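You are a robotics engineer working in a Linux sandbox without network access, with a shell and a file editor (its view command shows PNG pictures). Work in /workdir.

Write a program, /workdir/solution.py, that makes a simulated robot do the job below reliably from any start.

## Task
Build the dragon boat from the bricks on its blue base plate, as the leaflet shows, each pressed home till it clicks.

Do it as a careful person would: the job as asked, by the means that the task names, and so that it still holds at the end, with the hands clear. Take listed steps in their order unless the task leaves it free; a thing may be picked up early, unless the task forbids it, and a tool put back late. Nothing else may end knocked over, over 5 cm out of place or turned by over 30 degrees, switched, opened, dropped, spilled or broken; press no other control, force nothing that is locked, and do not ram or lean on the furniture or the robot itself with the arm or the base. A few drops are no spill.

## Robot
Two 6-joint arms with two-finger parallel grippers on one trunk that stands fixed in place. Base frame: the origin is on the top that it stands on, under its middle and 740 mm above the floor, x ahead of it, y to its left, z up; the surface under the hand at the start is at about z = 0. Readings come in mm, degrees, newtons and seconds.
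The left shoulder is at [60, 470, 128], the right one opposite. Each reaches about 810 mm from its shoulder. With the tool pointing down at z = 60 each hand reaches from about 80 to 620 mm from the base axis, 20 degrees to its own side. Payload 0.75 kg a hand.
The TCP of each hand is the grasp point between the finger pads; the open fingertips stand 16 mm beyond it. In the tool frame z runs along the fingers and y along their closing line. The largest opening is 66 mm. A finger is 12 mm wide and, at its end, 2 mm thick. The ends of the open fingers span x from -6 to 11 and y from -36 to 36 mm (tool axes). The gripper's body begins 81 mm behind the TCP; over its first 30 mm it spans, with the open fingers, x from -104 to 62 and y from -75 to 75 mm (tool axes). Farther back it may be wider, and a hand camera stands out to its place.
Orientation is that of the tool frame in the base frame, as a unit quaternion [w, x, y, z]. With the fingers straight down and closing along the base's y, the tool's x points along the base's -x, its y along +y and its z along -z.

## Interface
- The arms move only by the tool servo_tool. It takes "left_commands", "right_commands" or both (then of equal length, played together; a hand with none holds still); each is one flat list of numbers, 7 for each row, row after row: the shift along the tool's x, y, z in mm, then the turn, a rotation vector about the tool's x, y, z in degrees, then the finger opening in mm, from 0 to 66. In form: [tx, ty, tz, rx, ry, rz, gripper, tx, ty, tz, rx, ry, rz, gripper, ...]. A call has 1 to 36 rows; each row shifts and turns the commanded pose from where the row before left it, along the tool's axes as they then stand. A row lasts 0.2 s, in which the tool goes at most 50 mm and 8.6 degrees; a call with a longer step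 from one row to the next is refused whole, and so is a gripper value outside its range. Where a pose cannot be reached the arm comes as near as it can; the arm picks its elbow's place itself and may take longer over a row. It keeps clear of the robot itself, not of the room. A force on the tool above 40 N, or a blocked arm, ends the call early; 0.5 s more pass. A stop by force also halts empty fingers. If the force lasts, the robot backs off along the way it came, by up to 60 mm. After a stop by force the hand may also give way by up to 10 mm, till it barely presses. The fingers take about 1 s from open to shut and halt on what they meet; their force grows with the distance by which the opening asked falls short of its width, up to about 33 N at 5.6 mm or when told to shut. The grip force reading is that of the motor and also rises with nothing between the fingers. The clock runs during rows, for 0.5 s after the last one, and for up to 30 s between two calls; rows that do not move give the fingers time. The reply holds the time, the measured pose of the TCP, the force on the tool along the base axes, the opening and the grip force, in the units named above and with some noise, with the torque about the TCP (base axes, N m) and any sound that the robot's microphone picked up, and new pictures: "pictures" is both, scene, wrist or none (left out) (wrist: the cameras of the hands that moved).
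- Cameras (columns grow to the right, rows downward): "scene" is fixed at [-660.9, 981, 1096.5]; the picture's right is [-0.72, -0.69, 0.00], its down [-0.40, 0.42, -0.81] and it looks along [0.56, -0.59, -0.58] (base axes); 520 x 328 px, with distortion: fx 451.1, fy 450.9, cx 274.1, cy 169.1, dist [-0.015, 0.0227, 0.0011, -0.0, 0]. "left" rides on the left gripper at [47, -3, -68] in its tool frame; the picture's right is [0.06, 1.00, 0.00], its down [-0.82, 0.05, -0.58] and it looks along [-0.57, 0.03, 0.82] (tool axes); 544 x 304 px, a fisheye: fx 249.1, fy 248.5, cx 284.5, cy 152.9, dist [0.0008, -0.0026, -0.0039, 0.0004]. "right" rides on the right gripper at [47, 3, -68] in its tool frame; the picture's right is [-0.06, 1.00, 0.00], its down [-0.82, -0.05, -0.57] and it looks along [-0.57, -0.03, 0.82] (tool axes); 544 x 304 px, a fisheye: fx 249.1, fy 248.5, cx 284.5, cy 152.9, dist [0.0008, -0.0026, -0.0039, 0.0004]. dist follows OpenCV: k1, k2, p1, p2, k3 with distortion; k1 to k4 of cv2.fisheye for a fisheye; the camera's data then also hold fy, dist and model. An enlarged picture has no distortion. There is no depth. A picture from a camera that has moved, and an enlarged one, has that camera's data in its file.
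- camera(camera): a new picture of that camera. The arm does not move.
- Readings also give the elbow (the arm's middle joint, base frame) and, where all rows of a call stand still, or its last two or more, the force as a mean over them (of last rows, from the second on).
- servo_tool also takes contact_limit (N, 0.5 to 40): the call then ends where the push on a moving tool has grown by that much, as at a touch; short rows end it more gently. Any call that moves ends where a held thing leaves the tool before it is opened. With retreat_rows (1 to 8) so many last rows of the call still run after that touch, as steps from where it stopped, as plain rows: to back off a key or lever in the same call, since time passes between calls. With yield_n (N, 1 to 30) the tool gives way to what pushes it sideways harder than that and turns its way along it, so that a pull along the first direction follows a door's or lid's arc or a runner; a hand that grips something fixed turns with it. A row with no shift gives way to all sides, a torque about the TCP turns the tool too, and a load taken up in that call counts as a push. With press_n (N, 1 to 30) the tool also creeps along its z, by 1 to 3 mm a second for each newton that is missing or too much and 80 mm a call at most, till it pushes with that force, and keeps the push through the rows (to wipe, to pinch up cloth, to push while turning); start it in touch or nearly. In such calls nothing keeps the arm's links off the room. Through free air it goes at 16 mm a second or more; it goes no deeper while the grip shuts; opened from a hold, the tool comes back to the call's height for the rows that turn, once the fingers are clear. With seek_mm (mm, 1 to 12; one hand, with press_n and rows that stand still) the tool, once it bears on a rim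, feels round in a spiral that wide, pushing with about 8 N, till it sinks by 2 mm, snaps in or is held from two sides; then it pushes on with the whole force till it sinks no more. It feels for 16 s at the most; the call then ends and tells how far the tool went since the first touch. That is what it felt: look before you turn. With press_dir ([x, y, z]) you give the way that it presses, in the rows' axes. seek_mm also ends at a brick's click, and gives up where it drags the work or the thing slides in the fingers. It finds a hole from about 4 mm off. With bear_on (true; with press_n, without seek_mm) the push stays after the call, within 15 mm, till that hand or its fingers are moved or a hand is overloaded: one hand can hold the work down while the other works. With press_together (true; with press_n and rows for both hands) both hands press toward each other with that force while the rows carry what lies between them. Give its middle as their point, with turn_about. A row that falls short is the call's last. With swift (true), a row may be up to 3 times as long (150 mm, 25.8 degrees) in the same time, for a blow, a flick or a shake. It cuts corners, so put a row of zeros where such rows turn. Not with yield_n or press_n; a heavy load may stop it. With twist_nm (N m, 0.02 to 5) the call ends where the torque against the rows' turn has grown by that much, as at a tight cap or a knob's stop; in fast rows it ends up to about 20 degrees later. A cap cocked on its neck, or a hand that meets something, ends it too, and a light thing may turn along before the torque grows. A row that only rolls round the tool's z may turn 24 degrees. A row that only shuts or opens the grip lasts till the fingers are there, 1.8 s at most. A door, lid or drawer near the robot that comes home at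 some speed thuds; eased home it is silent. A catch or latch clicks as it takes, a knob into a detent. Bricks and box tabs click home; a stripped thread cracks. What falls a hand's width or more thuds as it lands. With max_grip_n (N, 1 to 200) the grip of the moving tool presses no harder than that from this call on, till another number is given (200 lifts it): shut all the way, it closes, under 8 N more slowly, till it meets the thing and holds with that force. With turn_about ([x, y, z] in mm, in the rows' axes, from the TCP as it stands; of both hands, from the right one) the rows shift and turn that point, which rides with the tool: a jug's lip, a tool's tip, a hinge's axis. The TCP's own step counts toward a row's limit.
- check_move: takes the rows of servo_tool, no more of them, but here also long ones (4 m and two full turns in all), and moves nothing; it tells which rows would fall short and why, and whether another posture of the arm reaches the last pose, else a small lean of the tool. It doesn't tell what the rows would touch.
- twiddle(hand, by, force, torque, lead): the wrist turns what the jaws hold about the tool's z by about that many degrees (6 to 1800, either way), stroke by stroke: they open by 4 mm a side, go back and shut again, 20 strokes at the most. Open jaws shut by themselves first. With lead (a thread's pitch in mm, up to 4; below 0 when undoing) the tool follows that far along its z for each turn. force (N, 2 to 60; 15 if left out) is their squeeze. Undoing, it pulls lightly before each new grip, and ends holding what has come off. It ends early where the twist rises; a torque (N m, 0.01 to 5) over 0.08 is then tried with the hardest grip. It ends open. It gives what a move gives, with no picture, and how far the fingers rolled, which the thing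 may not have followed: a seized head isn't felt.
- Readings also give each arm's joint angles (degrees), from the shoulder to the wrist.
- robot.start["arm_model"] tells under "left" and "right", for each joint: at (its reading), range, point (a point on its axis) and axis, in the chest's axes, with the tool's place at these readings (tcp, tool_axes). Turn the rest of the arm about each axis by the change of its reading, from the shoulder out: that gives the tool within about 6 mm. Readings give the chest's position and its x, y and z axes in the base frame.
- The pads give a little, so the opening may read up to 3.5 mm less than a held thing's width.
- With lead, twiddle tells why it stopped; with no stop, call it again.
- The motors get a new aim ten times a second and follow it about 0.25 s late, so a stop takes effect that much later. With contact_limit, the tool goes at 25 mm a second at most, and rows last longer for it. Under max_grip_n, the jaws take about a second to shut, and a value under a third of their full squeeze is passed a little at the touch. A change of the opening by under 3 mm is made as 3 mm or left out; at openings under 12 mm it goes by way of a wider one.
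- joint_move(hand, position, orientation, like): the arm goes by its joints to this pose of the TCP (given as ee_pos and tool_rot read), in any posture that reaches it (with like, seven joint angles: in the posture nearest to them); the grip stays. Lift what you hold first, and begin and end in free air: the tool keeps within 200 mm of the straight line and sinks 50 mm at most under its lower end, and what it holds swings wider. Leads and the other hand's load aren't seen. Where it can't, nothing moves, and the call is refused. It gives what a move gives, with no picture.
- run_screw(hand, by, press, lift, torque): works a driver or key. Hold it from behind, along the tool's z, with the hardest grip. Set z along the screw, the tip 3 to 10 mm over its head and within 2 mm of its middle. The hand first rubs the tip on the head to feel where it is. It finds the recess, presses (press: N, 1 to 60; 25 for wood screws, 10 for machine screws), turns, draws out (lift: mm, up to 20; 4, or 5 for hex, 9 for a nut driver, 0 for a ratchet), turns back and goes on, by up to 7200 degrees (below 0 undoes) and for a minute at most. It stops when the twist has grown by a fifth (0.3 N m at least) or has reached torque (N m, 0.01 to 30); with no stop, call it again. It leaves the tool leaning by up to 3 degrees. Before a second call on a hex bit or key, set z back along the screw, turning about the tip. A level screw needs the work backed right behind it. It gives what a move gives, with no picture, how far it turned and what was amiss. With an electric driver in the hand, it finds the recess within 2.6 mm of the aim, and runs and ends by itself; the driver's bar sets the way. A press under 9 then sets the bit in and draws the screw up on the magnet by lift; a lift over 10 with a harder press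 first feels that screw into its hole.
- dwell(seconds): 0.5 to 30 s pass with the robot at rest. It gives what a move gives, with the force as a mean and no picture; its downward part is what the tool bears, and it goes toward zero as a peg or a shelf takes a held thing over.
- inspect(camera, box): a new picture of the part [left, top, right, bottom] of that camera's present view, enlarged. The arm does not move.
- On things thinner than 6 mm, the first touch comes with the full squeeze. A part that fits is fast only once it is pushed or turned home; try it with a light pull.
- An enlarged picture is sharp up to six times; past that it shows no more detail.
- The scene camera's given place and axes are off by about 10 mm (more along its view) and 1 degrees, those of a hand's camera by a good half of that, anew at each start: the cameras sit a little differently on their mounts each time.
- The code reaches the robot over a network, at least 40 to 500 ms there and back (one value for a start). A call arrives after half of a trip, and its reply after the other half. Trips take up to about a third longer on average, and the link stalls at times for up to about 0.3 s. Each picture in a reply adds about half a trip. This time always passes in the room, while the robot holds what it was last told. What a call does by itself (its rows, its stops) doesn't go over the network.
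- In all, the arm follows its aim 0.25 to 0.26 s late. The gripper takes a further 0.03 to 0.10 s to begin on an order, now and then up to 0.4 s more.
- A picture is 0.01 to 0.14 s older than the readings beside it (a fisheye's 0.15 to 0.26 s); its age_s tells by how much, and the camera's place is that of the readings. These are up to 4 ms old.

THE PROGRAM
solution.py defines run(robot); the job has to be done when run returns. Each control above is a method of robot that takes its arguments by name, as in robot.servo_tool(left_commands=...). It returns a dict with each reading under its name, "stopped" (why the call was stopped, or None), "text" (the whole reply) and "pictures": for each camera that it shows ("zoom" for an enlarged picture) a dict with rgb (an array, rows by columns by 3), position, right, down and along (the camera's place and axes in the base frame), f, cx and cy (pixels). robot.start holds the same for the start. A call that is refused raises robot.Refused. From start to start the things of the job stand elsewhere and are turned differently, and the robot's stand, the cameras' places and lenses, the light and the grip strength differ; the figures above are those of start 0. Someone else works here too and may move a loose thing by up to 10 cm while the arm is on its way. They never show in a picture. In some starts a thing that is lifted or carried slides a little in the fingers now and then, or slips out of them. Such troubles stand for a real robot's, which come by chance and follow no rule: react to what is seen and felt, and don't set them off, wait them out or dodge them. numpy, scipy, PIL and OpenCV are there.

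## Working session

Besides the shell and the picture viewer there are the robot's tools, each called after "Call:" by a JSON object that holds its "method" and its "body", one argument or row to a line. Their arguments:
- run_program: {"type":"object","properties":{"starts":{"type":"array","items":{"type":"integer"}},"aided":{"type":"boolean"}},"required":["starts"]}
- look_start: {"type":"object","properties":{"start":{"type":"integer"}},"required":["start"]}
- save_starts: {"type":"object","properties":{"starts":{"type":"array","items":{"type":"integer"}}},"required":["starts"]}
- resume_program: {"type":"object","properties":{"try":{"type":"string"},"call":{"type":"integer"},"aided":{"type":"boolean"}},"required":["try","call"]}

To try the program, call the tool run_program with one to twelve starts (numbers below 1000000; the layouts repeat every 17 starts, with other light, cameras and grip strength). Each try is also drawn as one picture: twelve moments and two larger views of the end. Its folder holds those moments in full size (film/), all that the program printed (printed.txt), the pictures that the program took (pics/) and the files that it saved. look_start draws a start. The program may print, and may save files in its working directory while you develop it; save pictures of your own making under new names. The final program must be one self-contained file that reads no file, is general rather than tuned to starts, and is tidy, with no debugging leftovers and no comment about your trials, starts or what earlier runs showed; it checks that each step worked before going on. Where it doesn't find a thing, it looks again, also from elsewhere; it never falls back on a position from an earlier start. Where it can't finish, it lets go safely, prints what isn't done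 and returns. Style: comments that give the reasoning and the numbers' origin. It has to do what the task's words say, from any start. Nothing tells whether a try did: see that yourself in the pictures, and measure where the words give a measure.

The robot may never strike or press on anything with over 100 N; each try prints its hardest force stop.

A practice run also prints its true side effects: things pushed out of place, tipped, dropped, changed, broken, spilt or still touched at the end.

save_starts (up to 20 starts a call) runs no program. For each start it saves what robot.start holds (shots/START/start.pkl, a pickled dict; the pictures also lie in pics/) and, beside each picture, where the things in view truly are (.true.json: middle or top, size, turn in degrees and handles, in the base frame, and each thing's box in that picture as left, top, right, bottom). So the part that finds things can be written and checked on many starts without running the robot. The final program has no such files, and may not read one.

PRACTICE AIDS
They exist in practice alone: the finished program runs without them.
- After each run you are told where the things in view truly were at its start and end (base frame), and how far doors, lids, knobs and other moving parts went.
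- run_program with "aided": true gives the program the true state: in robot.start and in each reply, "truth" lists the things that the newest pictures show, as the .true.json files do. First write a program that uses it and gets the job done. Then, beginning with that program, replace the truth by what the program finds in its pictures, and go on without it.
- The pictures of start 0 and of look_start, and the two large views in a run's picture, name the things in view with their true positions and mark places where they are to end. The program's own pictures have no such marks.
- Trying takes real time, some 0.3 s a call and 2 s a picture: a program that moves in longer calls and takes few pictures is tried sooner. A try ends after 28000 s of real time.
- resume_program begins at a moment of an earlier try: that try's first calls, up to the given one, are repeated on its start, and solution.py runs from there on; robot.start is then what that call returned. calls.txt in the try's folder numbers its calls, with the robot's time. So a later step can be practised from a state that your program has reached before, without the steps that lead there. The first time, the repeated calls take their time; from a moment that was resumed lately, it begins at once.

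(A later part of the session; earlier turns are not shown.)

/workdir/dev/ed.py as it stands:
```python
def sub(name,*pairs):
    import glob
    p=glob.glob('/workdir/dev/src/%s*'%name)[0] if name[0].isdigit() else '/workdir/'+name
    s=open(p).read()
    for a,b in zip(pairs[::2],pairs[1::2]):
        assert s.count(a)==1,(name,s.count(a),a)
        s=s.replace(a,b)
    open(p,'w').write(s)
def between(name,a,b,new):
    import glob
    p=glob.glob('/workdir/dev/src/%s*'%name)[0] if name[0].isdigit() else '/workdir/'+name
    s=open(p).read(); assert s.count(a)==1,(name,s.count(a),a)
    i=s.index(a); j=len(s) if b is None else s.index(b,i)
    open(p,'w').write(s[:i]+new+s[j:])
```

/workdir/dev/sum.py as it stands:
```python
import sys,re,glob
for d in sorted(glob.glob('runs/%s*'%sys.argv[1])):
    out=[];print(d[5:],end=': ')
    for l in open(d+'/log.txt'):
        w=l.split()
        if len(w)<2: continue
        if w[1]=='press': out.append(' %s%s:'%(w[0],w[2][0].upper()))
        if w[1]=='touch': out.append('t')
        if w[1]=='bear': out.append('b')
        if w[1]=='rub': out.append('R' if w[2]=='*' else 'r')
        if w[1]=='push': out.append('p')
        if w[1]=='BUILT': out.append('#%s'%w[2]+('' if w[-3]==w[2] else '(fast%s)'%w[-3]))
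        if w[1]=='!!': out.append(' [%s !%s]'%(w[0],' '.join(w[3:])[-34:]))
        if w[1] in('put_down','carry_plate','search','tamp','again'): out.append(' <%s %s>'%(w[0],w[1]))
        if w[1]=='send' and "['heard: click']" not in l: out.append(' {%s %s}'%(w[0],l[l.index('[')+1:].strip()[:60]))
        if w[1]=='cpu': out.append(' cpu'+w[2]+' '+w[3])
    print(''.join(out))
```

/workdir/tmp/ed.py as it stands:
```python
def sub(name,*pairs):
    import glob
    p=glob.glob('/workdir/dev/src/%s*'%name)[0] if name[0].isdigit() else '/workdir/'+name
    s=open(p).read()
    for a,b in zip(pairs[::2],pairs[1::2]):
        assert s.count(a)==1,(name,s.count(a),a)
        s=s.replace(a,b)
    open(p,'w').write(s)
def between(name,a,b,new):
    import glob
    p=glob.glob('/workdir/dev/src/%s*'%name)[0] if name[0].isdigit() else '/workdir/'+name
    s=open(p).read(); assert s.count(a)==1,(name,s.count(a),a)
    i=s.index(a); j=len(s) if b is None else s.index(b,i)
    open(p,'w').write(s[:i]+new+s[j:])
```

Call:
{"method": "run_program", "body": {
  "starts": [58,33,31,42,46,19,20,22]
}}

```text
start 58: the program ran to its end; ended at 1713 s after 678 calls; force stops 0; side effects: none; picture: runs/027_start58/film.png
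truly, at the start (base frame, mm): blue base plate middle [221.0, -2.0, 14.0], turned 90.0 degrees; red two-by-four brick middle [314.0, 196.0, 21.0], turned 88.0 degrees; red two-by-two brick middle [310.0, -222.0, 21.0], turned 41.0 degrees; red two-by-four brick middle [157.0, 183.0, 20.0], turned 174.0 degrees; yellow two-by-four brick middle [386.0, -182.0, 21.0], turned 35.0 degrees; yellow two-by-four brick middle [347.0, 47.0, 21.0], turned -13.0 degrees; yellow two-by-four brick middle [317.0, -303.0, 21.0], turned 129.0 degrees; brown two-by-six building plate middle [179.0, -205.0, 14.0], turned 126.0 degrees; brown two-by-six building plate middle [374.0, -89.0, 14.0], turned 90.0 degrees; white two-by-two brick middle [248.0, 206.0, 21.0], turned 30.0 degrees; white two-by-two brick middle [441.0, 185.0, 21.0], turned 72.0 degrees; green two-by-two brick middle [459.0, 132.0, 21.0], turned 78.0 degrees; green two-by-two brick middle [197.0, 240.0, 21.0], turned 2.0 degrees; beige round brick middle [371.0, 151.0, 21.0], turned 91.0 degrees; beige round brick middle [442.0, -9.0, 21.0], turned 92.0 degrees; green two-by-two sloped brick middle [374.0, 347.0, 21.0], turned -138.0 degrees
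truly, at the end (base frame, mm): blue base plate middle [221.0, -1.0, 14.0], turned 90.0 degrees; red two-by-four brick middle [221.0, 47.0, 27.0], turned -90.0 degrees; red two-by-two brick middle [221.0, -1.0, 27.0], turned -90.0 degrees; red two-by-four brick middle [221.0, -49.0, 27.0], turned -90.0 degrees; yellow two-by-four brick middle [221.0, -1.0, 46.0], turned -90.0 degrees; yellow two-by-four brick middle [221.0, 63.0, 46.0], turned 90.0 degrees; yellow two-by-four brick middle [221.0, -66.0, 46.0], turned -90.0 degrees; brown two-by-six building plate middle [221.0, 31.0, 59.0], turned 0.0 degrees; brown two-by-six building plate middle [275.0, -53.0, 21.0], turned 83.0 degrees; white two-by-two brick middle [248.0, 206.0, 21.0], turned 30.0 degrees; white two-by-two brick middle [441.0, 185.0, 21.0], turned 72.0 degrees; green two-by-two brick middle [459.0, 132.0, 21.0], turned 78.0 degrees; green two-by-two brick middle [197.0, 240.0, 21.0], turned 2.0 degrees; beige round brick middle [371.0, 151.0, 21.0], turned 91.0 degrees; beige round brick middle [442.0, -9.0, 21.0], turned 92.0 degrees; green two-by-two sloped brick middle [374.0, 347.0, 21.0], turned -138.0 degrees
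Trying again: dropped on purpose.
Trying again: dropped on purpose.
Trying again: the brown 2x6 plate cannot be reached where it was seen.
Trying again: the brown 2x6 plate is not where it was seen.
Trying again: the brown 2x6 plate cannot be reached where it was seen.
Trying again: the brown 2x6 plate cannot be reached where it was seen.
Trying again: the brown 2x6 plate cannot be reached where it was seen.
Trying again: the brown 2x6 plate is not where it was seen.
Trying again: the brown 2x6 plate looks otherwise from close by.
Not finished: too many tries have come to nothing.
Still to be put on: brown 2x6 plate, green 2x2 brick, white 2x2 brick, white 2x2 brick, green 2x2 brick, green 2x2 slope, beige round brick, beige round brick, green 2x2 brick, orange 1x2 brick, red 2x3 brick, green 2x3 slope, orange 1x2 brick.

start 33: the program ran to its end; ended at 3616 s after 1403 calls; force stops 1, the hardest at 40 N; side effects: none; picture: runs/027_start33/film.png
truly, at the start (base frame, mm): blue base plate middle [159.0, -115.0, 14.0], turned -98.0 degrees; red two-by-four brick middle [340.0, 128.0, 21.0], turned -173.0 degrees; red two-by-two brick middle [422.0, -27.0, 21.0], turned -73.0 degrees; red two-by-four brick middle [222.0, 116.0, 21.0], turned 62.0 degrees; yellow two-by-four brick middle [438.0, -164.0, 21.0], turned 56.0 degrees; yellow two-by-four brick middle [371.0, 26.0, 21.0], turned -91.0 degrees; yellow two-by-four brick middle [378.0, -326.0, 21.0], turned -173.0 degrees; brown two-by-six building plate middle [172.0, -309.0, 14.0], turned 34.0 degrees; brown two-by-six building plate middle [374.0, -139.0, 14.0], turned 90.0 degrees; white two-by-two brick middle [223.0, 308.0, 21.0], turned -48.0 degrees; white two-by-two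 brick middle [410.0, 158.0, 21.0], turned 119.0 degrees; green two-by-two brick middle [316.0, -5.0, 21.0], turned 91.0 degrees; green two-by-two brick middle [151.0, 213.0, 18.0], turned 120.0 degrees; beige round brick middle [319.0, -70.0, 21.0], turned 38.0 degrees; beige round brick middle [427.0, 93.0, 21.0], turned 23.0 degrees; green two-by-two sloped brick middle [152.0, 136.0, 18.0], turned 118.0 degrees
truly, at the end (base frame, mm): blue base plate middle [202.0, -34.0, 14.0], turned -91.0 degrees; red two-by-four brick middle [202.0, -82.0, 27.0], turned 89.0 degrees; red two-by-two brick middle [202.0, -34.0, 27.0], turned 179.0 degrees; red two-by-four brick middle [203.0, 14.0, 27.0], turned 89.0 degrees; yellow two-by-four brick middle [201.0, -98.0, 46.0], turned 89.0 degrees; yellow two-by-four brick middle [203.0, 30.0, 46.0], turned -91.0 degrees; yellow two-by-four brick middle [202.0, -34.0, 46.0], turned 89.0 degrees; brown two-by-six building plate middle [202.0, -50.0, 59.0], turned 179.0 degrees; brown two-by-six building plate middle [203.0, -2.0, 59.0], turned -1.0 degrees; white two-by-two brick middle [202.0, -50.0, 72.0], turned -91.0 degrees; white two-by-two brick middle [203.0, -2.0, 72.0], turned 89.0 degrees; green two-by-two brick middle [203.0, 46.0, 66.0], turned 89.0 degrees; green two-by-two brick middle [201.0, -114.0, 66.0], turned -1.0 degrees; beige round brick middle [319.0, -70.0, 21.0], turned 38.0 degrees; beige round brick middle [427.0, 93.0, 21.0], turned 23.0 degrees; green two-by-two sloped brick middle [152.0, 136.0, 18.0], turned 118.0 degrees
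Trying again: the red 2x4 brick is not where it was seen.
Trying again: dropped on purpose.
Trying again: the red 2x2 brick does not go home.
Trying again: dropped on purpose.
Trying again: stopped in row 5 (left hand): the force on the tool passed its limit at 40 N (the readings are from after the stop); the commanded pose is now the measured one.
Trying again: dropped on purpose.
Trying again: dropped on purpose.
Trying again: dropped on purpose.
Trying again: the white 2x2 brick is not where it was seen.
Trying again: the white 2x2 brick is not where it was seen.
Trying again: the white 2x2 brick is not where it was seen.
Trying again: the white 2x2 brick is not where it was seen.
Trying again: dropped on purpose.
Trying again: the green 2x2 brick looks otherwise from close by.
Trying again: the green 2x2 slope looks otherwise from close by.
Not finished: stopped for development.
Still to be put on: green 2x2 slope, beige round brick, beige round brick, green 2x2 brick, orange 1x2 brick, red 2x3 brick, green 2x3 slope, orange 1x2 brick.

start 31: the program ran to its end; ended at 1760 s after 720 calls; force stops 0; side effects: none; picture: runs/027_start31/film.png
truly, at the start (base frame, mm): blue base plate middle [221.0, -2.0, 14.0], turned 90.0 degrees; red two-by-four brick middle [445.0, 46.0, 21.0], turned -129.0 degrees; red two-by-two brick middle [311.0, -151.0, 21.0], turned 92.0 degrees; red two-by-four brick middle [145.0, 203.0, 17.0], turned -82.0 degrees; yellow two-by-four brick middle [315.0, -221.0, 21.0], turned 87.0 degrees; yellow two-by-four brick middle [297.0, 164.0, 21.0], turned 128.0 degrees; yellow two-by-four brick middle [244.0, -309.0, 21.0], turned -166.0 degrees; brown two-by-six building plate middle [162.0, -186.0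, 14.0], turned 159.0 degrees; brown two-by-six building plate middle [374.0, -89.0, 14.0], turned 90.0 degrees; white two-by-two brick middle [444.0, 275.0, 21.0], turned -157.0 degrees; white two-by-two brick middle [374.0, 212.0, 21.0], turned 89.0 degrees; green two-by-two brick middle [426.0, 155.0, 21.0], turned -157.0 degrees; green two-by-two brick middle [367.0, 347.0, 21.0], turned -11.0 degrees; beige round brick middle [441.0, -49.0, 21.0], turned -98.0 degrees; beige round brick middle [417.0, -178.0, 21.0], turned 52.0 degrees; green two-by-two sloped brick middle [222.0, 252.0, 21.0], turned -77.0 degrees
truly, at the end (base frame, mm): blue base plate middle [221.0, -5.0, 14.0], turned 90.0 degrees; red two-by-four brick middle [221.0, 43.0, 27.0], turned 90.0 degrees; red two-by-two brick middle [221.0, -5.0, 27.0], turned -90.0 degrees; red two-by-four brick middle [221.0, -53.0, 27.0], turned 90.0 degrees; yellow two-by-four brick middle [221.0, -69.0, 46.0], turned 90.0 degrees; yellow two-by-four brick middle [220.0, 59.0, 46.0], turned -90.0 degrees; yellow two-by-four brick middle [221.0, -5.0, 46.0], turned 90.0 degrees; brown two-by-six building plate middle [221.0, 27.0, 59.0], turned 0.0 degrees; brown two-by-six building plate middle [221.0, -21.0, 59.0], turned 0.0 degrees; white two-by-two brick middle [221.0, -21.0, 72.0], turned -90.0 degrees; white two-by-two brick middle [221.0, 27.0, 72.0], turned 0.0 degrees; green two-by-two brick middle [426.0, 155.0, 21.0], turned -157.0 degrees; green two-by-two brick middle [220.0, 75.0, 66.0], turned 90.0 degrees; beige round brick middle [441.0, -49.0, 21.0], turned -98.0 degrees; beige round brick middle [417.0, -178.0, 21.0], turned 52.0 degrees; green two-by-two sloped brick middle [185.0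, 195.0, 15.0], turned 137.0 degrees
Trying again: the brown 2x6 plate is not where it was seen.
Trying again: dropped on purpose.
Trying again: dropped on purpose.
Trying again: dropped on purpose.
Trying again: the green 2x2 slope looks otherwise from close by.
Trying again: the green 2x2 slope looks otherwise from close by.
Not finished: no green 2x2 slope is to be found.
Still to be put on: green 2x2 slope, beige round brick, beige round brick, green 2x2 brick, orange 1x2 brick, red 2x3 brick, green 2x3 slope, orange 1x2 brick.

start 42: the program ran to its end; ended at 1345 s after 588 calls; force stops 0; side effects: none; picture: runs/027_start42/film.png
truly, at the start (base frame, mm): blue base plate middle [186.0, 27.0, 14.0], turned 117.0 degrees; red two-by-four brick middle [371.0, 151.0, 21.0], turned 92.0 degrees; red two-by-two brick middle [338.0, -150.0, 21.0], turned -79.0 degrees; red two-by-four brick middle [222.0, 185.0, 21.0], turned 7.0 degrees; yellow two-by-four brick middle [428.0, -155.0, 21.0], turned 173.0 degrees; yellow two-by-four brick middle [433.0, -54.0, 21.0], turned 144.0 degrees; yellow two-by-four brick middle [406.0, -227.0, 21.0], turned -11.0 degrees; brown two-by-six building plate middle [190.0, -140.0, 14.0], turned -15.0 degrees; brown two-by-six building plate middle [367.0, -71.0, 14.0], turned 90.0 degrees; white two-by-two brick middle [179.0, 354.0, 21.0], turned -168.0 degrees; white two-by-two brick middle [361.0, 74.0, 21.0], turned -170.0 degrees; green two-by-two brick middle [318.0, -21.0, 21.0], turned 4.0 degrees; green two-by-two brick middle [240.0, 317.0, 21.0], turned 170.0 degrees; beige round brick middle [440.0, 135.0, 21.0], turned -55.0 degrees; beige round brick middle [366.0, 21.0, 21.0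], turned 91.0 degrees; green two-by-two sloped brick middle [326.0, 347.0, 21.0], turned -160.0 degrees
truly, at the end (base frame, mm): blue base plate middle [226.0, 0.0, 14.0], turned 91.0 degrees; red two-by-four brick middle [227.0, -48.0, 27.0], turned -89.0 degrees; red two-by-two brick middle [226.0, 0.0, 27.0], turned 1.0 degrees; red two-by-four brick middle [225.0, 48.0, 27.0], turned -89.0 degrees; yellow two-by-four brick middle [227.0, -64.0, 46.0], turned -89.0 degrees; yellow two-by-four brick middle [225.0, 64.0, 46.0], turned 91.0 degrees; yellow two-by-four brick middle [226.0, 0.0, 46.0], turned 91.0 degrees; brown two-by-six building plate middle [171.0, -108.0, 20.0], turned 141.0 degrees; brown two-by-six building plate middle [226.0, 32.0, 59.0], turned 1.0 degrees; white two-by-two brick middle [179.0, 355.0, 21.0], turned -168.0 degrees; white two-by-two brick middle [361.0, 74.0, 21.0], turned -170.0 degrees; green two-by-two brick middle [318.0, -21.0, 21.0], turned 4.0 degrees; green two-by-two brick middle [240.0, 317.0, 21.0], turned 170.0 degrees; beige round brick middle [440.0, 135.0, 21.0], turned -55.0 degrees; beige round brick middle [366.0, 21.0, 21.0], turned 91.0 degrees; green two-by-two sloped brick middle [326.0, 347.0, 21.0], turned -160.0 degrees
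Trying again: the boat is not where it was seen.
Trying again: dropped on purpose.
Trying again: the brown 2x6 plate cannot be reached where it was seen.
Trying again: the brown 2x6 plate looks otherwise from close by.
Trying again: the brown 2x6 plate looks otherwise from close by.
Trying again: the brown 2x6 plate cannot be reached where it was seen.
Trying again: the brown 2x6 plate cannot be reached where it was seen.
Trying again: the brown 2x6 plate looks otherwise from close by.
Trying again: the brown 2x6 plate cannot be reached where it was seen.
Trying again: the brown 2x6 plate cannot be reached where it was seen.
Trying again: the brown 2x6 plate cannot be reached where it was seen.
Trying again: the brown 2x6 plate cannot be reached where it was seen.
Trying again: the brown 2x6 plate cannot be reached where it was seen.
Trying again: the brown 2x6 plate cannot be reached where it was seen.
Not finished: too many tries have come to nothing.
Still to be put on: brown 2x6 plate, green 2x2 brick, white 2x2 brick, white 2x2 brick, green 2x2 brick, green 2x2 slope, beige round brick, beige round brick, green 2x2 brick, orange 1x2 brick, red 2x3 brick, green 2x3 slope, orange 1x2 brick.

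start 46: the program ran to its end; ended at 1107 s after 415 calls; force stops 0; side effects: none; picture: runs/027_start46/film.png
truly, at the start (base frame, mm): blue base plate middle [204.0, 7.0, 14.0], turned 88.0 degrees; red two-by-four brick middle [426.0, 140.0, 21.0], turned -133.0 degrees; red two-by-two brick middle [421.0, -30.0, 21.0], turned -99.0 degrees; red two-by-four brick middle [236.0, 164.0, 21.0], turned 92.0 degrees; yellow two-by-four brick middle [319.0, -185.0, 21.0], turned 92.0 degrees; yellow two-by-four brick middle [421.0, 27.0, 21.0], turned -165.0 degrees; yellow two-by-four brick middle [245.0, -196.0, 21.0], turned -174.0 degrees; brown two-by-six building plate middle [160.0, -238.0, 14.0], turned 60.0 degrees; brown two-by-six building plate middle [354.0, -86.0, 14.0], turned 88.0 degrees; white two-by-two brick middle [325.0, 319.0, 21.0], turned 170.0 degrees; white two-by-two brick middle [364.0, 216.0, 21.0], turned 87.0 degrees; green two-by-two brick middle [300.0, 50.0, 21.0], turned 89.0 degrees; green two-by-two brick middle [183.0, 188.0, 21.0], turned 134.0 degrees; beige round brick middle [306.0, 177.0, 21.0], turned 112.0 degrees; beige round brick middle [438.0, -103.0, 21.0], turned 60.0 degrees; green two-by-two sloped brick middle [433.0, 267.0, 21.0], turned 153.0 degrees
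truly, at the end (base frame, mm): blue base plate middle [188.0, 2.0, 14.0], turned 90.0 degrees; red two-by-four brick middle [254.0, -42.0, 21.0], turned 87.0 degrees; red two-by-two brick middle [188.0, 2.0, 27.0], turned -90.0 degrees; red two-by-four brick middle [188.0, 50.0, 27.0], turned -90.0 degrees; yellow two-by-four brick middle [319.0, -185.0, 21.0], turned 92.0 degrees; yellow two-by-four brick middle [421.0, 27.0, 21.0], turned -165.0 degrees; yellow two-by-four brick middle [245.0, -196.0, 21.0], turned -174.0 degrees; brown two-by-six building plate middle [160.0, -238.0, 14.0], turned 60.0 degrees; brown two-by-six building plate middle [354.0, -86.0, 14.0], turned 88.0 degrees; white two-by-two brick middle [325.0, 319.0, 21.0], turned 170.0 degrees; white two-by-two brick middle [364.0, 216.0, 21.0], turned 87.0 degrees; green two-by-two brick middle [300.0, 50.0, 21.0], turned 89.0 degrees; green two-by-two brick middle [183.0, 188.0, 21.0], turned 134.0 degrees; beige round brick middle [306.0, 177.0, 21.0], turned 112.0 degrees; beige round brick middle [438.0, -103.0, 21.0], turned 60.0 degrees; green two-by-two sloped brick middle [433.0, 267.0, 21.0], turned 153.0 degrees
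Trying again: dropped on purpose.
Trying again: the fingers do not get down to the red 2x4 brick.
Trying again: the red 2x4 brick looks otherwise from close by.
Trying again: the red 2x4 brick looks otherwise from close by.
Trying again: the fingers do not get down to the red 2x4 brick.
Trying again: the red 2x4 brick looks otherwise from close by.
Not finished: no red 2x4 brick is to be found.
Still to be put on: red 2x4 brick, yellow 2x4 brick, yellow 2x4 brick, yellow 2x4 brick, brown 2x6 plate, brown 2x6 plate, green 2x2 brick, white 2x2 brick, white 2x2 brick, green 2x2 brick, green 2x2 slope, beige round brick, beige round brick, green 2x2 brick, orange 1x2 brick, red 2x3 brick, green 2x3 slope, orange 1x2 brick.

start 19: the program ran to its end; ended at 2124 s after 824 calls; force stops 1, the hardest at 40 N; side effects: none; picture: runs/027_start19/film.png
truly, at the start (base frame, mm): blue base plate middle [221.0, -2.0, 14.0], turned 90.0 degrees; red two-by-four brick middle [314.0, 196.0, 21.0], turned 88.0 degrees; red two-by-two brick middle [455.0, -130.0, 21.0], turned 70.0 degrees; red two-by-four brick middle [349.0, 338.0, 21.0], turned -10.0 degrees; yellow two-by-four brick middle [315.0, -221.0, 21.0], turned 87.0 degrees; yellow two-by-four brick middle [383.0, -115.0, 21.0], turned -80.0 degrees; yellow two-by-four brick middle [266.0, -308.0, 21.0], turned 2.0 degrees; brown two-by-six building plate middle [169.0, -202.0, 14.0], turned 43.0 degrees; brown two-by-six building plate middle [424.0, -45.0, 14.0], turned 180.0 degrees; white two-by-two brick middle [355.0, 267.0, 21.0], turned -89.0 degrees; white two-by-two brick middle [460.0, 12.0, 21.0], turned -165.0 degrees; green two-by-two brick middle [424.0, 75.0, 21.0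], turned 103.0 degrees; green two-by-two brick middle [170.0, 218.0, 21.0], turned -164.0 degrees; beige round brick middle [371.0, 151.0, 21.0], turned 91.0 degrees; beige round brick middle [423.0, 145.0, 21.0], turned -33.0 degrees; green two-by-two sloped brick middle [165.0, 279.0, 21.0], turned 67.0 degrees
truly, at the end (base frame, mm): blue base plate middle [221.0, -2.0, 14.0], turned 89.0 degrees; red two-by-four brick middle [220.0, -50.0, 27.0], turned -91.0 degrees; red two-by-two brick middle [221.0, -2.0, 27.0], turned -91.0 degrees; red two-by-four brick middle [222.0, 46.0, 27.0], turned 89.0 degrees; yellow two-by-four brick middle [219.0, -66.0, 46.0], turned 89.0 degrees; yellow two-by-four brick middle [222.0, 62.0, 46.0], turned 89.0 degrees; yellow two-by-four brick middle [221.0, -2.0, 46.0], turned 89.0 degrees; brown two-by-six building plate middle [247.0, -7.0, 49.0], turned 176.0 degrees; brown two-by-six building plate middle [221.0, 30.0, 59.0], turned -1.0 degrees; white two-by-two brick middle [355.0, 267.0, 21.0], turned -89.0 degrees; white two-by-two brick middle [460.0, 12.0, 21.0], turned -165.0 degrees; green two-by-two brick middle [424.0, 75.0, 21.0], turned 103.0 degrees; green two-by-two brick middle [170.0, 218.0, 21.0], turned -164.0 degrees; beige round brick middle [371.0, 151.0, 21.0], turned 91.0 degrees; beige round brick middle [423.0, 145.0, 21.0], turned -33.0 degrees; green two-by-two sloped brick middle [165.0, 279.0, 21.0], turned 67.0 degrees
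Trying again: dropped on purpose.
Trying again: the brown 2x6 plate is not where it was seen.
Trying again: the fingers do not get down to the brown 2x6 plate.
Trying again: the brown 2x6 plate cannot be reached where it was seen.
Trying again: stopped in row 34 (right hand): the force on the tool passed its limit at 40 N (the readings are from after the stop); the commanded pose is now the measured one.
Trying again: dropped on purpose.
Trying again: the brown 2x6 plate cannot be reached where it was seen.
Trying again: the brown 2x6 plate cannot be reached where it was seen.
Trying again: the brown 2x6 plate cannot be reached where it was seen.
Trying again: the brown 2x6 plate cannot be reached where it was seen.
Trying again: the brown 2x6 plate cannot be reached where it was seen.
Trying again: the brown 2x6 plate cannot be reached where it was seen.
Trying again: the brown 2x6 plate cannot be reached where it was seen.
Not finished: too many tries have come to nothing.
Still to be put on: brown 2x6 plate, green 2x2 brick, white 2x2 brick, white 2x2 brick, green 2x2 brick, green 2x2 slope, beige round brick, beige round brick, green 2x2 brick, orange 1x2 brick, red 2x3 brick, green 2x3 slope, orange 1x2 brick.

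start 20: the program ran to its end; ended at 1093 s after 451 calls; force stops 0; side effects: none; picture: runs/027_start20/film.png
truly, at the start (base frame, mm): blue base plate middle [205.0, -5.0, 14.0], turned 91.0 degrees; red two-by-four brick middle [391.0, 193.0, 21.0], turned -4.0 degrees; red two-by-two brick middle [335.0, -214.0, 21.0], turned 170.0 degrees; red two-by-four brick middle [299.0, 362.0, 21.0], turned -35.0 degrees; yellow two-by-four brick middle [425.0, -146.0, 21.0], turned 33.0 degrees; yellow two-by-four brick middle [353.0, 76.0, 21.0], turned -90.0 degrees; yellow two-by-four brick middle [207.0, -174.0, 21.0], turned -78.0 degrees; brown two-by-six building plate middle [175.0, -300.0, 14.0], turned 109.0 degrees; brown two-by-six building plate middle [359.0, -90.0, 14.0], turned 91.0 degrees; white two-by-two brick middle [182.0, 156.0, 21.0], turned 39.0 degrees; white two-by-two brick middle [419.0, 78.0, 21.0], turned 91.0 degrees; green two-by-two brick middle [299.0, 43.0, 21.0], turned 92.0 degrees; green two-by-two brick middle [391.0, 262.0, 21.0], turned 105.0 degrees; beige round brick middle [346.0, -8.0, 21.0], turned 24.0 degrees; beige round brick middle [405.0, 131.0, 21.0], turned -73.0 degrees; green two-by-two sloped brick middle [238.0, 229.0, 21.0], turned 161.0 degrees
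truly, at the end (base frame, mm): blue base plate middle [188.0, -5.0, 14.0], turned 90.0 degrees; red two-by-four brick middle [188.0, -53.0, 27.0], turned 90.0 degrees; red two-by-two brick middle [188.0, -5.0, 27.0], turned -180.0 degrees; red two-by-four brick middle [188.0, 43.0, 27.0], turned 90.0 degrees; yellow two-by-four brick middle [320.0, -169.0, 21.0], turned -18.0 degrees; yellow two-by-four brick middle [188.0, 59.0, 46.0], turned -90.0 degrees; yellow two-by-four brick middle [188.0, -5.0, 46.0], turned 90.0 degrees; brown two-by-six building plate middle [175.0, -300.0, 14.0], turned 109.0 degrees; brown two-by-six building plate middle [359.0, -90.0, 14.0], turned 91.0 degrees; white two-by-two brick middle [182.0, 156.0, 21.0], turned 39.0 degrees; white two-by-two brick middle [419.0, 78.0, 21.0], turned 91.0 degrees; green two-by-two brick middle [299.0, 43.0, 21.0], turned 92.0 degrees; green two-by-two brick middle [391.0, 262.0, 21.0], turned 105.0 degrees; beige round brick middle [346.0, -8.0, 21.0], turned 24.0 degrees; beige round brick middle [405.0, 131.0, 21.0], turned -73.0 degrees; green two-by-two sloped brick middle [238.0, 229.0, 21.0], turned 161.0 degrees
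Trying again: the boat is not where it was seen.
Trying again: dropped on purpose.
Not finished: no yellow 2x4 brick is to be found.
Still to be put on: yellow 2x4 brick, brown 2x6 plate, brown 2x6 plate, green 2x2 brick, white 2x2 brick, white 2x2 brick, green 2x2 brick, green 2x2 slope, beige round brick, beige round brick, green 2x2 brick, orange 1x2 brick, red 2x3 brick, green 2x3 slope, orange 1x2 brick.

start 22: the program ran to its end; ended at 1116 s after 444 calls; force stops 0; side effects: none; picture: runs/027_start22/film.png
truly, at the start (base frame, mm): blue base plate middle [211.0, 8.0, 14.0], turned 89.0 degrees; red two-by-four brick middle [297.0, 224.0, 21.0], turned -162.0 degrees; red two-by-two brick middle [298.0, -118.0, 21.0], turned 60.0 degrees; red two-by-four brick middle [203.0, 184.0, 21.0], turned -90.0 degrees; yellow two-by-four brick middle [299.0, -214.0, 21.0], turned 85.0 degrees; yellow two-by-four brick middle [309.0, -58.0, 21.0], turned 163.0 degrees; yellow two-by-four brick middle [362.0, -263.0, 21.0], turned -88.0 degrees; brown two-by-six building plate middle [193.0, -204.0, 14.0], turned -25.0 degrees; brown two-by-six building plate middle [426.0, -89.0, 14.0], turned 52.0 degrees; white two-by-two brick middle [268.0, 324.0, 21.0], turned 62.0 degrees; white two-by-two brick middle [421.0, 136.0, 21.0], turned -177.0 degrees; green two-by-two brick middle [342.0, 34.0, 21.0], turned -87.0 degrees; green two-by-two brick middle [357.0, 285.0, 21.0], turned -15.0 degrees; beige round brick middle [445.0, 195.0, 21.0], turned -133.0 degrees; beige round brick middle [418.0, -1.0, 21.0], turned -74.0 degrees; green two-by-two sloped brick middle [447.0, 315.0, 21.0], turned -100.0 degrees
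truly, at the end (base frame, mm): blue base plate middle [211.0, 8.0, 14.0], turned 89.0 degrees; red two-by-four brick middle [210.0, -40.0, 27.0], turned 89.0 degrees; red two-by-two brick middle [211.0, 8.0, 27.0], turned -91.0 degrees; red two-by-four brick middle [212.0, 56.0, 27.0], turned 89.0 degrees; yellow two-by-four brick middle [284.0, -17.0, 21.0], turned -99.0 degrees; yellow two-by-four brick middle [213.0, 72.0, 46.0], turned -91.0 degrees; yellow two-by-four brick middle [211.0, 8.0, 46.0], turned 89.0 degrees; brown two-by-six building plate middle [193.0, -204.0, 14.0], turned -25.0 degrees; brown two-by-six building plate middle [426.0, -89.0, 14.0], turned 52.0 degrees; white two-by-two brick middle [268.0, 324.0, 21.0], turned 62.0 degrees; white two-by-two brick middle [421.0, 136.0, 21.0], turned -177.0 degrees; green two-by-two brick middle [342.0, 34.0, 21.0], turned -87.0 degrees; green two-by-two brick middle [357.0, 285.0, 21.0], turned -15.0 degrees; beige round brick middle [445.0, 195.0, 21.0], turned -133.0 degrees; beige round brick middle [418.0, -1.0, 21.0], turned -74.0 degrees; green two-by-two sloped brick middle [447.0, 315.0, 21.0], turned -100.0 degrees
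Trying again: dropped on purpose.
Trying again: dropped on purpose.
Not finished: no yellow 2x4 brick is to be found.
Still to be put on: yellow 2x4 brick, brown 2x6 plate, brown 2x6 plate, green 2x2 brick, white 2x2 brick, white 2x2 brick, green 2x2 brick, green 2x2 slope, beige round brick, beige round brick, green 2x2 brick, orange 1x2 brick, red 2x3 brick, green 2x3 slope, orange 1x2 brick.
```

```bash
cd /workdir; python - <<'E'
exec(open('/workdir/dev/ed.py').read())
sub('dev/sum.py',"('put_down','carry_plate','search','tamp','again')","('put_down','carry_plate','search','tamp','DROP','SHOVE')","        if w[1]=='bear': out.append('b')\n","")
E
python dev/sum.py 027 | sed -E 's/ [0-9]+([LR]):/ \1:/g; s/ \[[0-9]+ !dropped on purpose\]//g' | cut -c1-900; grep -h DROP runs/027_*/log.txt | cut -c1-70
```

```text
027_start19:  L:tRpp#1 R:tRp#2 L:tRrrpp#3 <215 put_down> L:tRp#4 R:tRrRppp#5 R:tRrpp#6 <333 DROP> <341 search> [356 !2x6 plate is not where it was seen] <363 search> [466 !ot get down to the brown 2x6 plate] R:tRp#7 [504 !annot be reached where it was seen] <508 search> <532 put_down> {538 'stopped in row 34 (right hand): the force on the tool passe} [538 !anded pose is now the measured one] <545 put_down> <580 put_down> <606 DROP> <613 search> [664 !annot be reached where it was seen] <668 search> [683 !annot be reached where it was seen] <687 search> [704 !annot be reached where it was seen] <708 search> [720 !annot be reached where it was seen] <724 search> [743 !annot be reached where it was seen] <747 search> [778 !annot be reached where it was seen] <782 search> [803 !annot be reached where it was seen] <807 search> cpu232 t2124
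027_start20:  L:tRpp#1 R:tRp#2 L:tRrppp#3 <183 SHOVE> <183 carry_plate> L: [236 !the boat is not where it was seen] <244 put_down> <252 carry_plate> L:tRRp#4 R:tRrrpp#5 <366 DROP> <373 search> [451 !no yellow 2x4 brick is to be found] cpu116 t1092
027_start22:  L:tRpp#1 R:tRrp#2 <152 DROP> <159 search> R:tRrRrpp#3 L:tRp#4 <252 DROP> <260 search> R:tRrRpp#5 <386 search> [443 !no yellow 2x4 brick is to be found] cpu177 t1116
027_start31:  L:tRrpp#1 R:tRrppp#2 L:tRrrrrRrrpp#3 L:tRrp#4 R:tRrpp#5 R:tRrp#6 R:tp#7 [349 !2x6 plate is not where it was seen] <353 search> R:tRp#8 L:tRp#9 <430 DROP> <438 search> L:tRp#10 <490 DROP> <498 search> L:tp#11 R:tp#12 <589 DROP> {590 'heard: thud']} <598 search> [607 !lope looks otherwise from close by] <613 search> [650 !lope looks otherwise from close by] <656 search> [719 !no green 2x2 slope is to be found] cpu70 t1759
027_start33:  <91 carry_plate> [212 !2x4 brick is not where it was seen] <216 search> <233 DROP> <241 search> L:tRpp#1 R:tRrp <316 tamp>pppppppp <347 tamp>pppppppp [378 !the red 2x2 brick does not go home]#2 <401 put_down> <430 put_down> R:tRpp#3 <506 DROP> <515 search> {594 'stopped in row 5 (left hand): the force on the tool passed } [594 !anded pose is now the measured one] <646 put_down> L:tRp#4 R:tRrpp#5 <741 DROP> <749 search> R:tRrp#6 <805 DROP> <812 search> R:tp#7 <857 put_down> R:tRrp#8 L:tRRp#9 <942 DROP> <950 search> L:tRrpp#10 <1077 put_down> <1105 put_down> [1118 !2x2 brick is not where it was seen] <1122 search> [1144 !2x2 brick is not where it was seen] <1149 search> [1155 !2x2 brick is not where it was seen] <1159 search> [1177 !2x2 brick is not where it was seen] <1181 search> <1203 put_down> <1228 put_down> R:tRp#11 <1292 DROP> <1300 search> [1307 !rick looks otherwise 
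027_start42:  <81 carry_plate> L:tRrrrrRpp#1 R:tRrp#2 <167 SHOVE> <167 carry_plate> L: [208 !the boat is not where it was seen] <213 put_down> <220 carry_plate> R:tRrrrpp#3 <312 put_down> L:tRrp#4 R:tRrrpp#5 R:tRrp#6 R:tRp#7 <458 DROP> <465 search> [471 !annot be reached where it was seen] <476 search> [484 !late looks otherwise from close by] [494 !late looks otherwise from close by] [500 !annot be reached where it was seen] <502 search> [508 !annot be reached where it was seen] <512 search> [519 !late looks otherwise from close by] [526 !annot be reached where it was seen] <528 search> [533 !annot be reached where it was seen] <537 search> [542 !annot be reached where it was seen] <546 search> [551 !annot be reached where it was seen] <555 search> [563 !annot be reached where it was seen] <567 search> [573 !annot be reached where it was seen] <578 search> cpu90 t1345
027_start46:  L:tRrpp#1 R:tRrrp#2 <148 SHOVE> <148 carry_plate> <197 DROP> <206 search> <211 carry_plate> [271 ! not get down to the red 2x4 brick] [278 !rick looks otherwise from close by] <282 search> [293 !rick looks otherwise from close by] [329 ! not get down to the red 2x4 brick] [337 !rick looks otherwise from close by] <342 search> [414 !no red 2x4 brick is to be found] cpu86 t1107
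027_start58:  <108 DROP> <117 search> L:tRrpp#1 R:tp#2 L:tRrrrpp#3 L:tRrpp#4 R:tRrpp#5 R:tRrpp#6 R:tRrp#7 <387 DROP> <394 search> <425 put_down> <443 put_down> <462 put_down> <480 put_down> [486 !annot be reached where it was seen] <490 search> [503 !2x6 plate is not where it was seen] <506 search> [521 !annot be reached where it was seen] <525 search> [556 !annot be reached where it was seen] <560 search> [578 !annot be reached where it was seen] <582 search> [627 !2x6 plate is not where it was seen] <631 search> [677 !late looks otherwise from close by] cpu259 t1712
 333 DROP brown 2x6 plate 1.0 [212.9  31.8 100.2]
 606 DROP brown 2x6 plate 0.85 [237.5 -14.2 100.6]
 366 DROP yellow 2x4 brick 0.4 [ 334.  -114.5   81.1]
 152 DROP red 2x4 brick 1.0 [212.6 -41.4  56.6]
 252 DROP yellow 2x4 brick 0.85 [222.9 -15.6  77.7]
 430 DROP white 2x2 brick 0.85 [232.3  37.1 108.5]
 490 DROP white 2x2 brick 0.0 [439.4 278.9  54. ]
 589 DROP green 2x2 slope 0.7 [218.3 127.7 120.3]
 233 DROP red 2x4 brick 0.0 [263.7 159.4  53.9]
 506 DROP yellow 2x4 brick 0.85 [214.7  26.6  83. ]
 741 DROP yellow 2x4 brick 0.7 [ 257.5 -121.6   80.4]
 805 DROP brown 2x6 plate 0.7 [183.3 -82.8  99.4]
 942 DROP white 2x2 brick 0.7 [200.3  82.4 103.6]
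1292 DROP green 2x2 brick 0.85 [ 216.  -110.9  102.1]
 458 DROP brown 2x6 plate 0.4 [202.6 -89.8  98.9]
 197 DROP red 2x4 brick 1.0 [206.6 -41.   60.3]
 108 DROP red 2x4 brick 0.0 [311.1 189.4  58.3]
 387 DROP brown 2x6 plate 0.4 [315.1 -63.7 101.3]
```

```bash
cd /workdir && ls runs/027_start58/film | tr '\n' ' '; cat dev/mont.py
```

```text
00_0s.png 01_43s.png 02_112s.png 03_170s.png 04_282s.png 05_392s.png 06_596s.png 07_824s.png 08_1014s.png 09_1192s.png 10_1477s.png 11_1713s.png import cv2, numpy as np, sys
def mont(ims, cols=4, size=400, out='/workdir/tmp/a.png'):
    r=[]
    for i in ims:
        s=size/max(i.shape[:2]); i=cv2.resize(i,None,fx=s,fy=s,interpolation=cv2.INTER_AREA if s<1 else cv2.INTER_CUBIC)
        r.append(np.pad(i,((0,size-i.shape[0]),(0,size-i.shape[1]),(0,0))))
    while len(r)%cols: r.append(r[0]*0)
    cv2.imwrite(out,np.vstack([np.hstack(r[k:k+cols]) for k in range(0,len(r),cols)]))
if __name__=='__main__':
    mont([cv2.imread(f) for f in sys.argv[3:]],int(sys.argv[1]),int(sys.argv[2]))
def scatter(x,y,c=None,size=300,title=''):
    im=np.full((size,size,3),255,np.uint8); x=np.asarray(x,float); y=np.asarray(y,float)
    x0,x1,y0,y1=x.min(),x.max()+1e-9,y.min(),y.max()+1e-9
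    P=lambda a,b:(int(15+(a-x0)/(x1-x0)*(size-30)),int(size-15-(b-y0)/(y1-y0)*(size-45)))
    cv2.line(im,P(x0,0),P(x1,0),(200,200,200)); cv2.line(im,P(0,y0),P(0,y1),(200,200,200))
    cols=[(255,0,0),(0,0,255),(0,160,0),(0,0,0),(200,0,200),(0,170,200)]
    for i,(a,b) in enumerate(zip(x,y)): cv2.circle(im,P(a,b),2,cols[int(c[i])%6] if c is not None else cols[0],-1)
    cv2.putText(im,'%s x %.2f..%.2f y %.2f..%.2f'%(title,x0,x1,y0,y1),(3,14),0,0.4,(0,0,0))
    return im
```

```bash
cd /workdir; wc -l dev/src/*; ls runs | tail -5
```

```text
   73 dev/src/10_geom.py
  173 dev/src/20_shapes.py
  127 dev/src/30_vision.py
  132 dev/src/35_recognise.py
  102 dev/src/36_toppled.py
  281 dev/src/40_arm.py
   50 dev/src/50_calibrate.py
  207 dev/src/60_scene.py
  220 dev/src/70_plan.py
  532 dev/src/80_builder.py
   12 dev/src/90_run.py
 1909 total
027_start31
027_start33
027_start42
027_start46
027_start58
```

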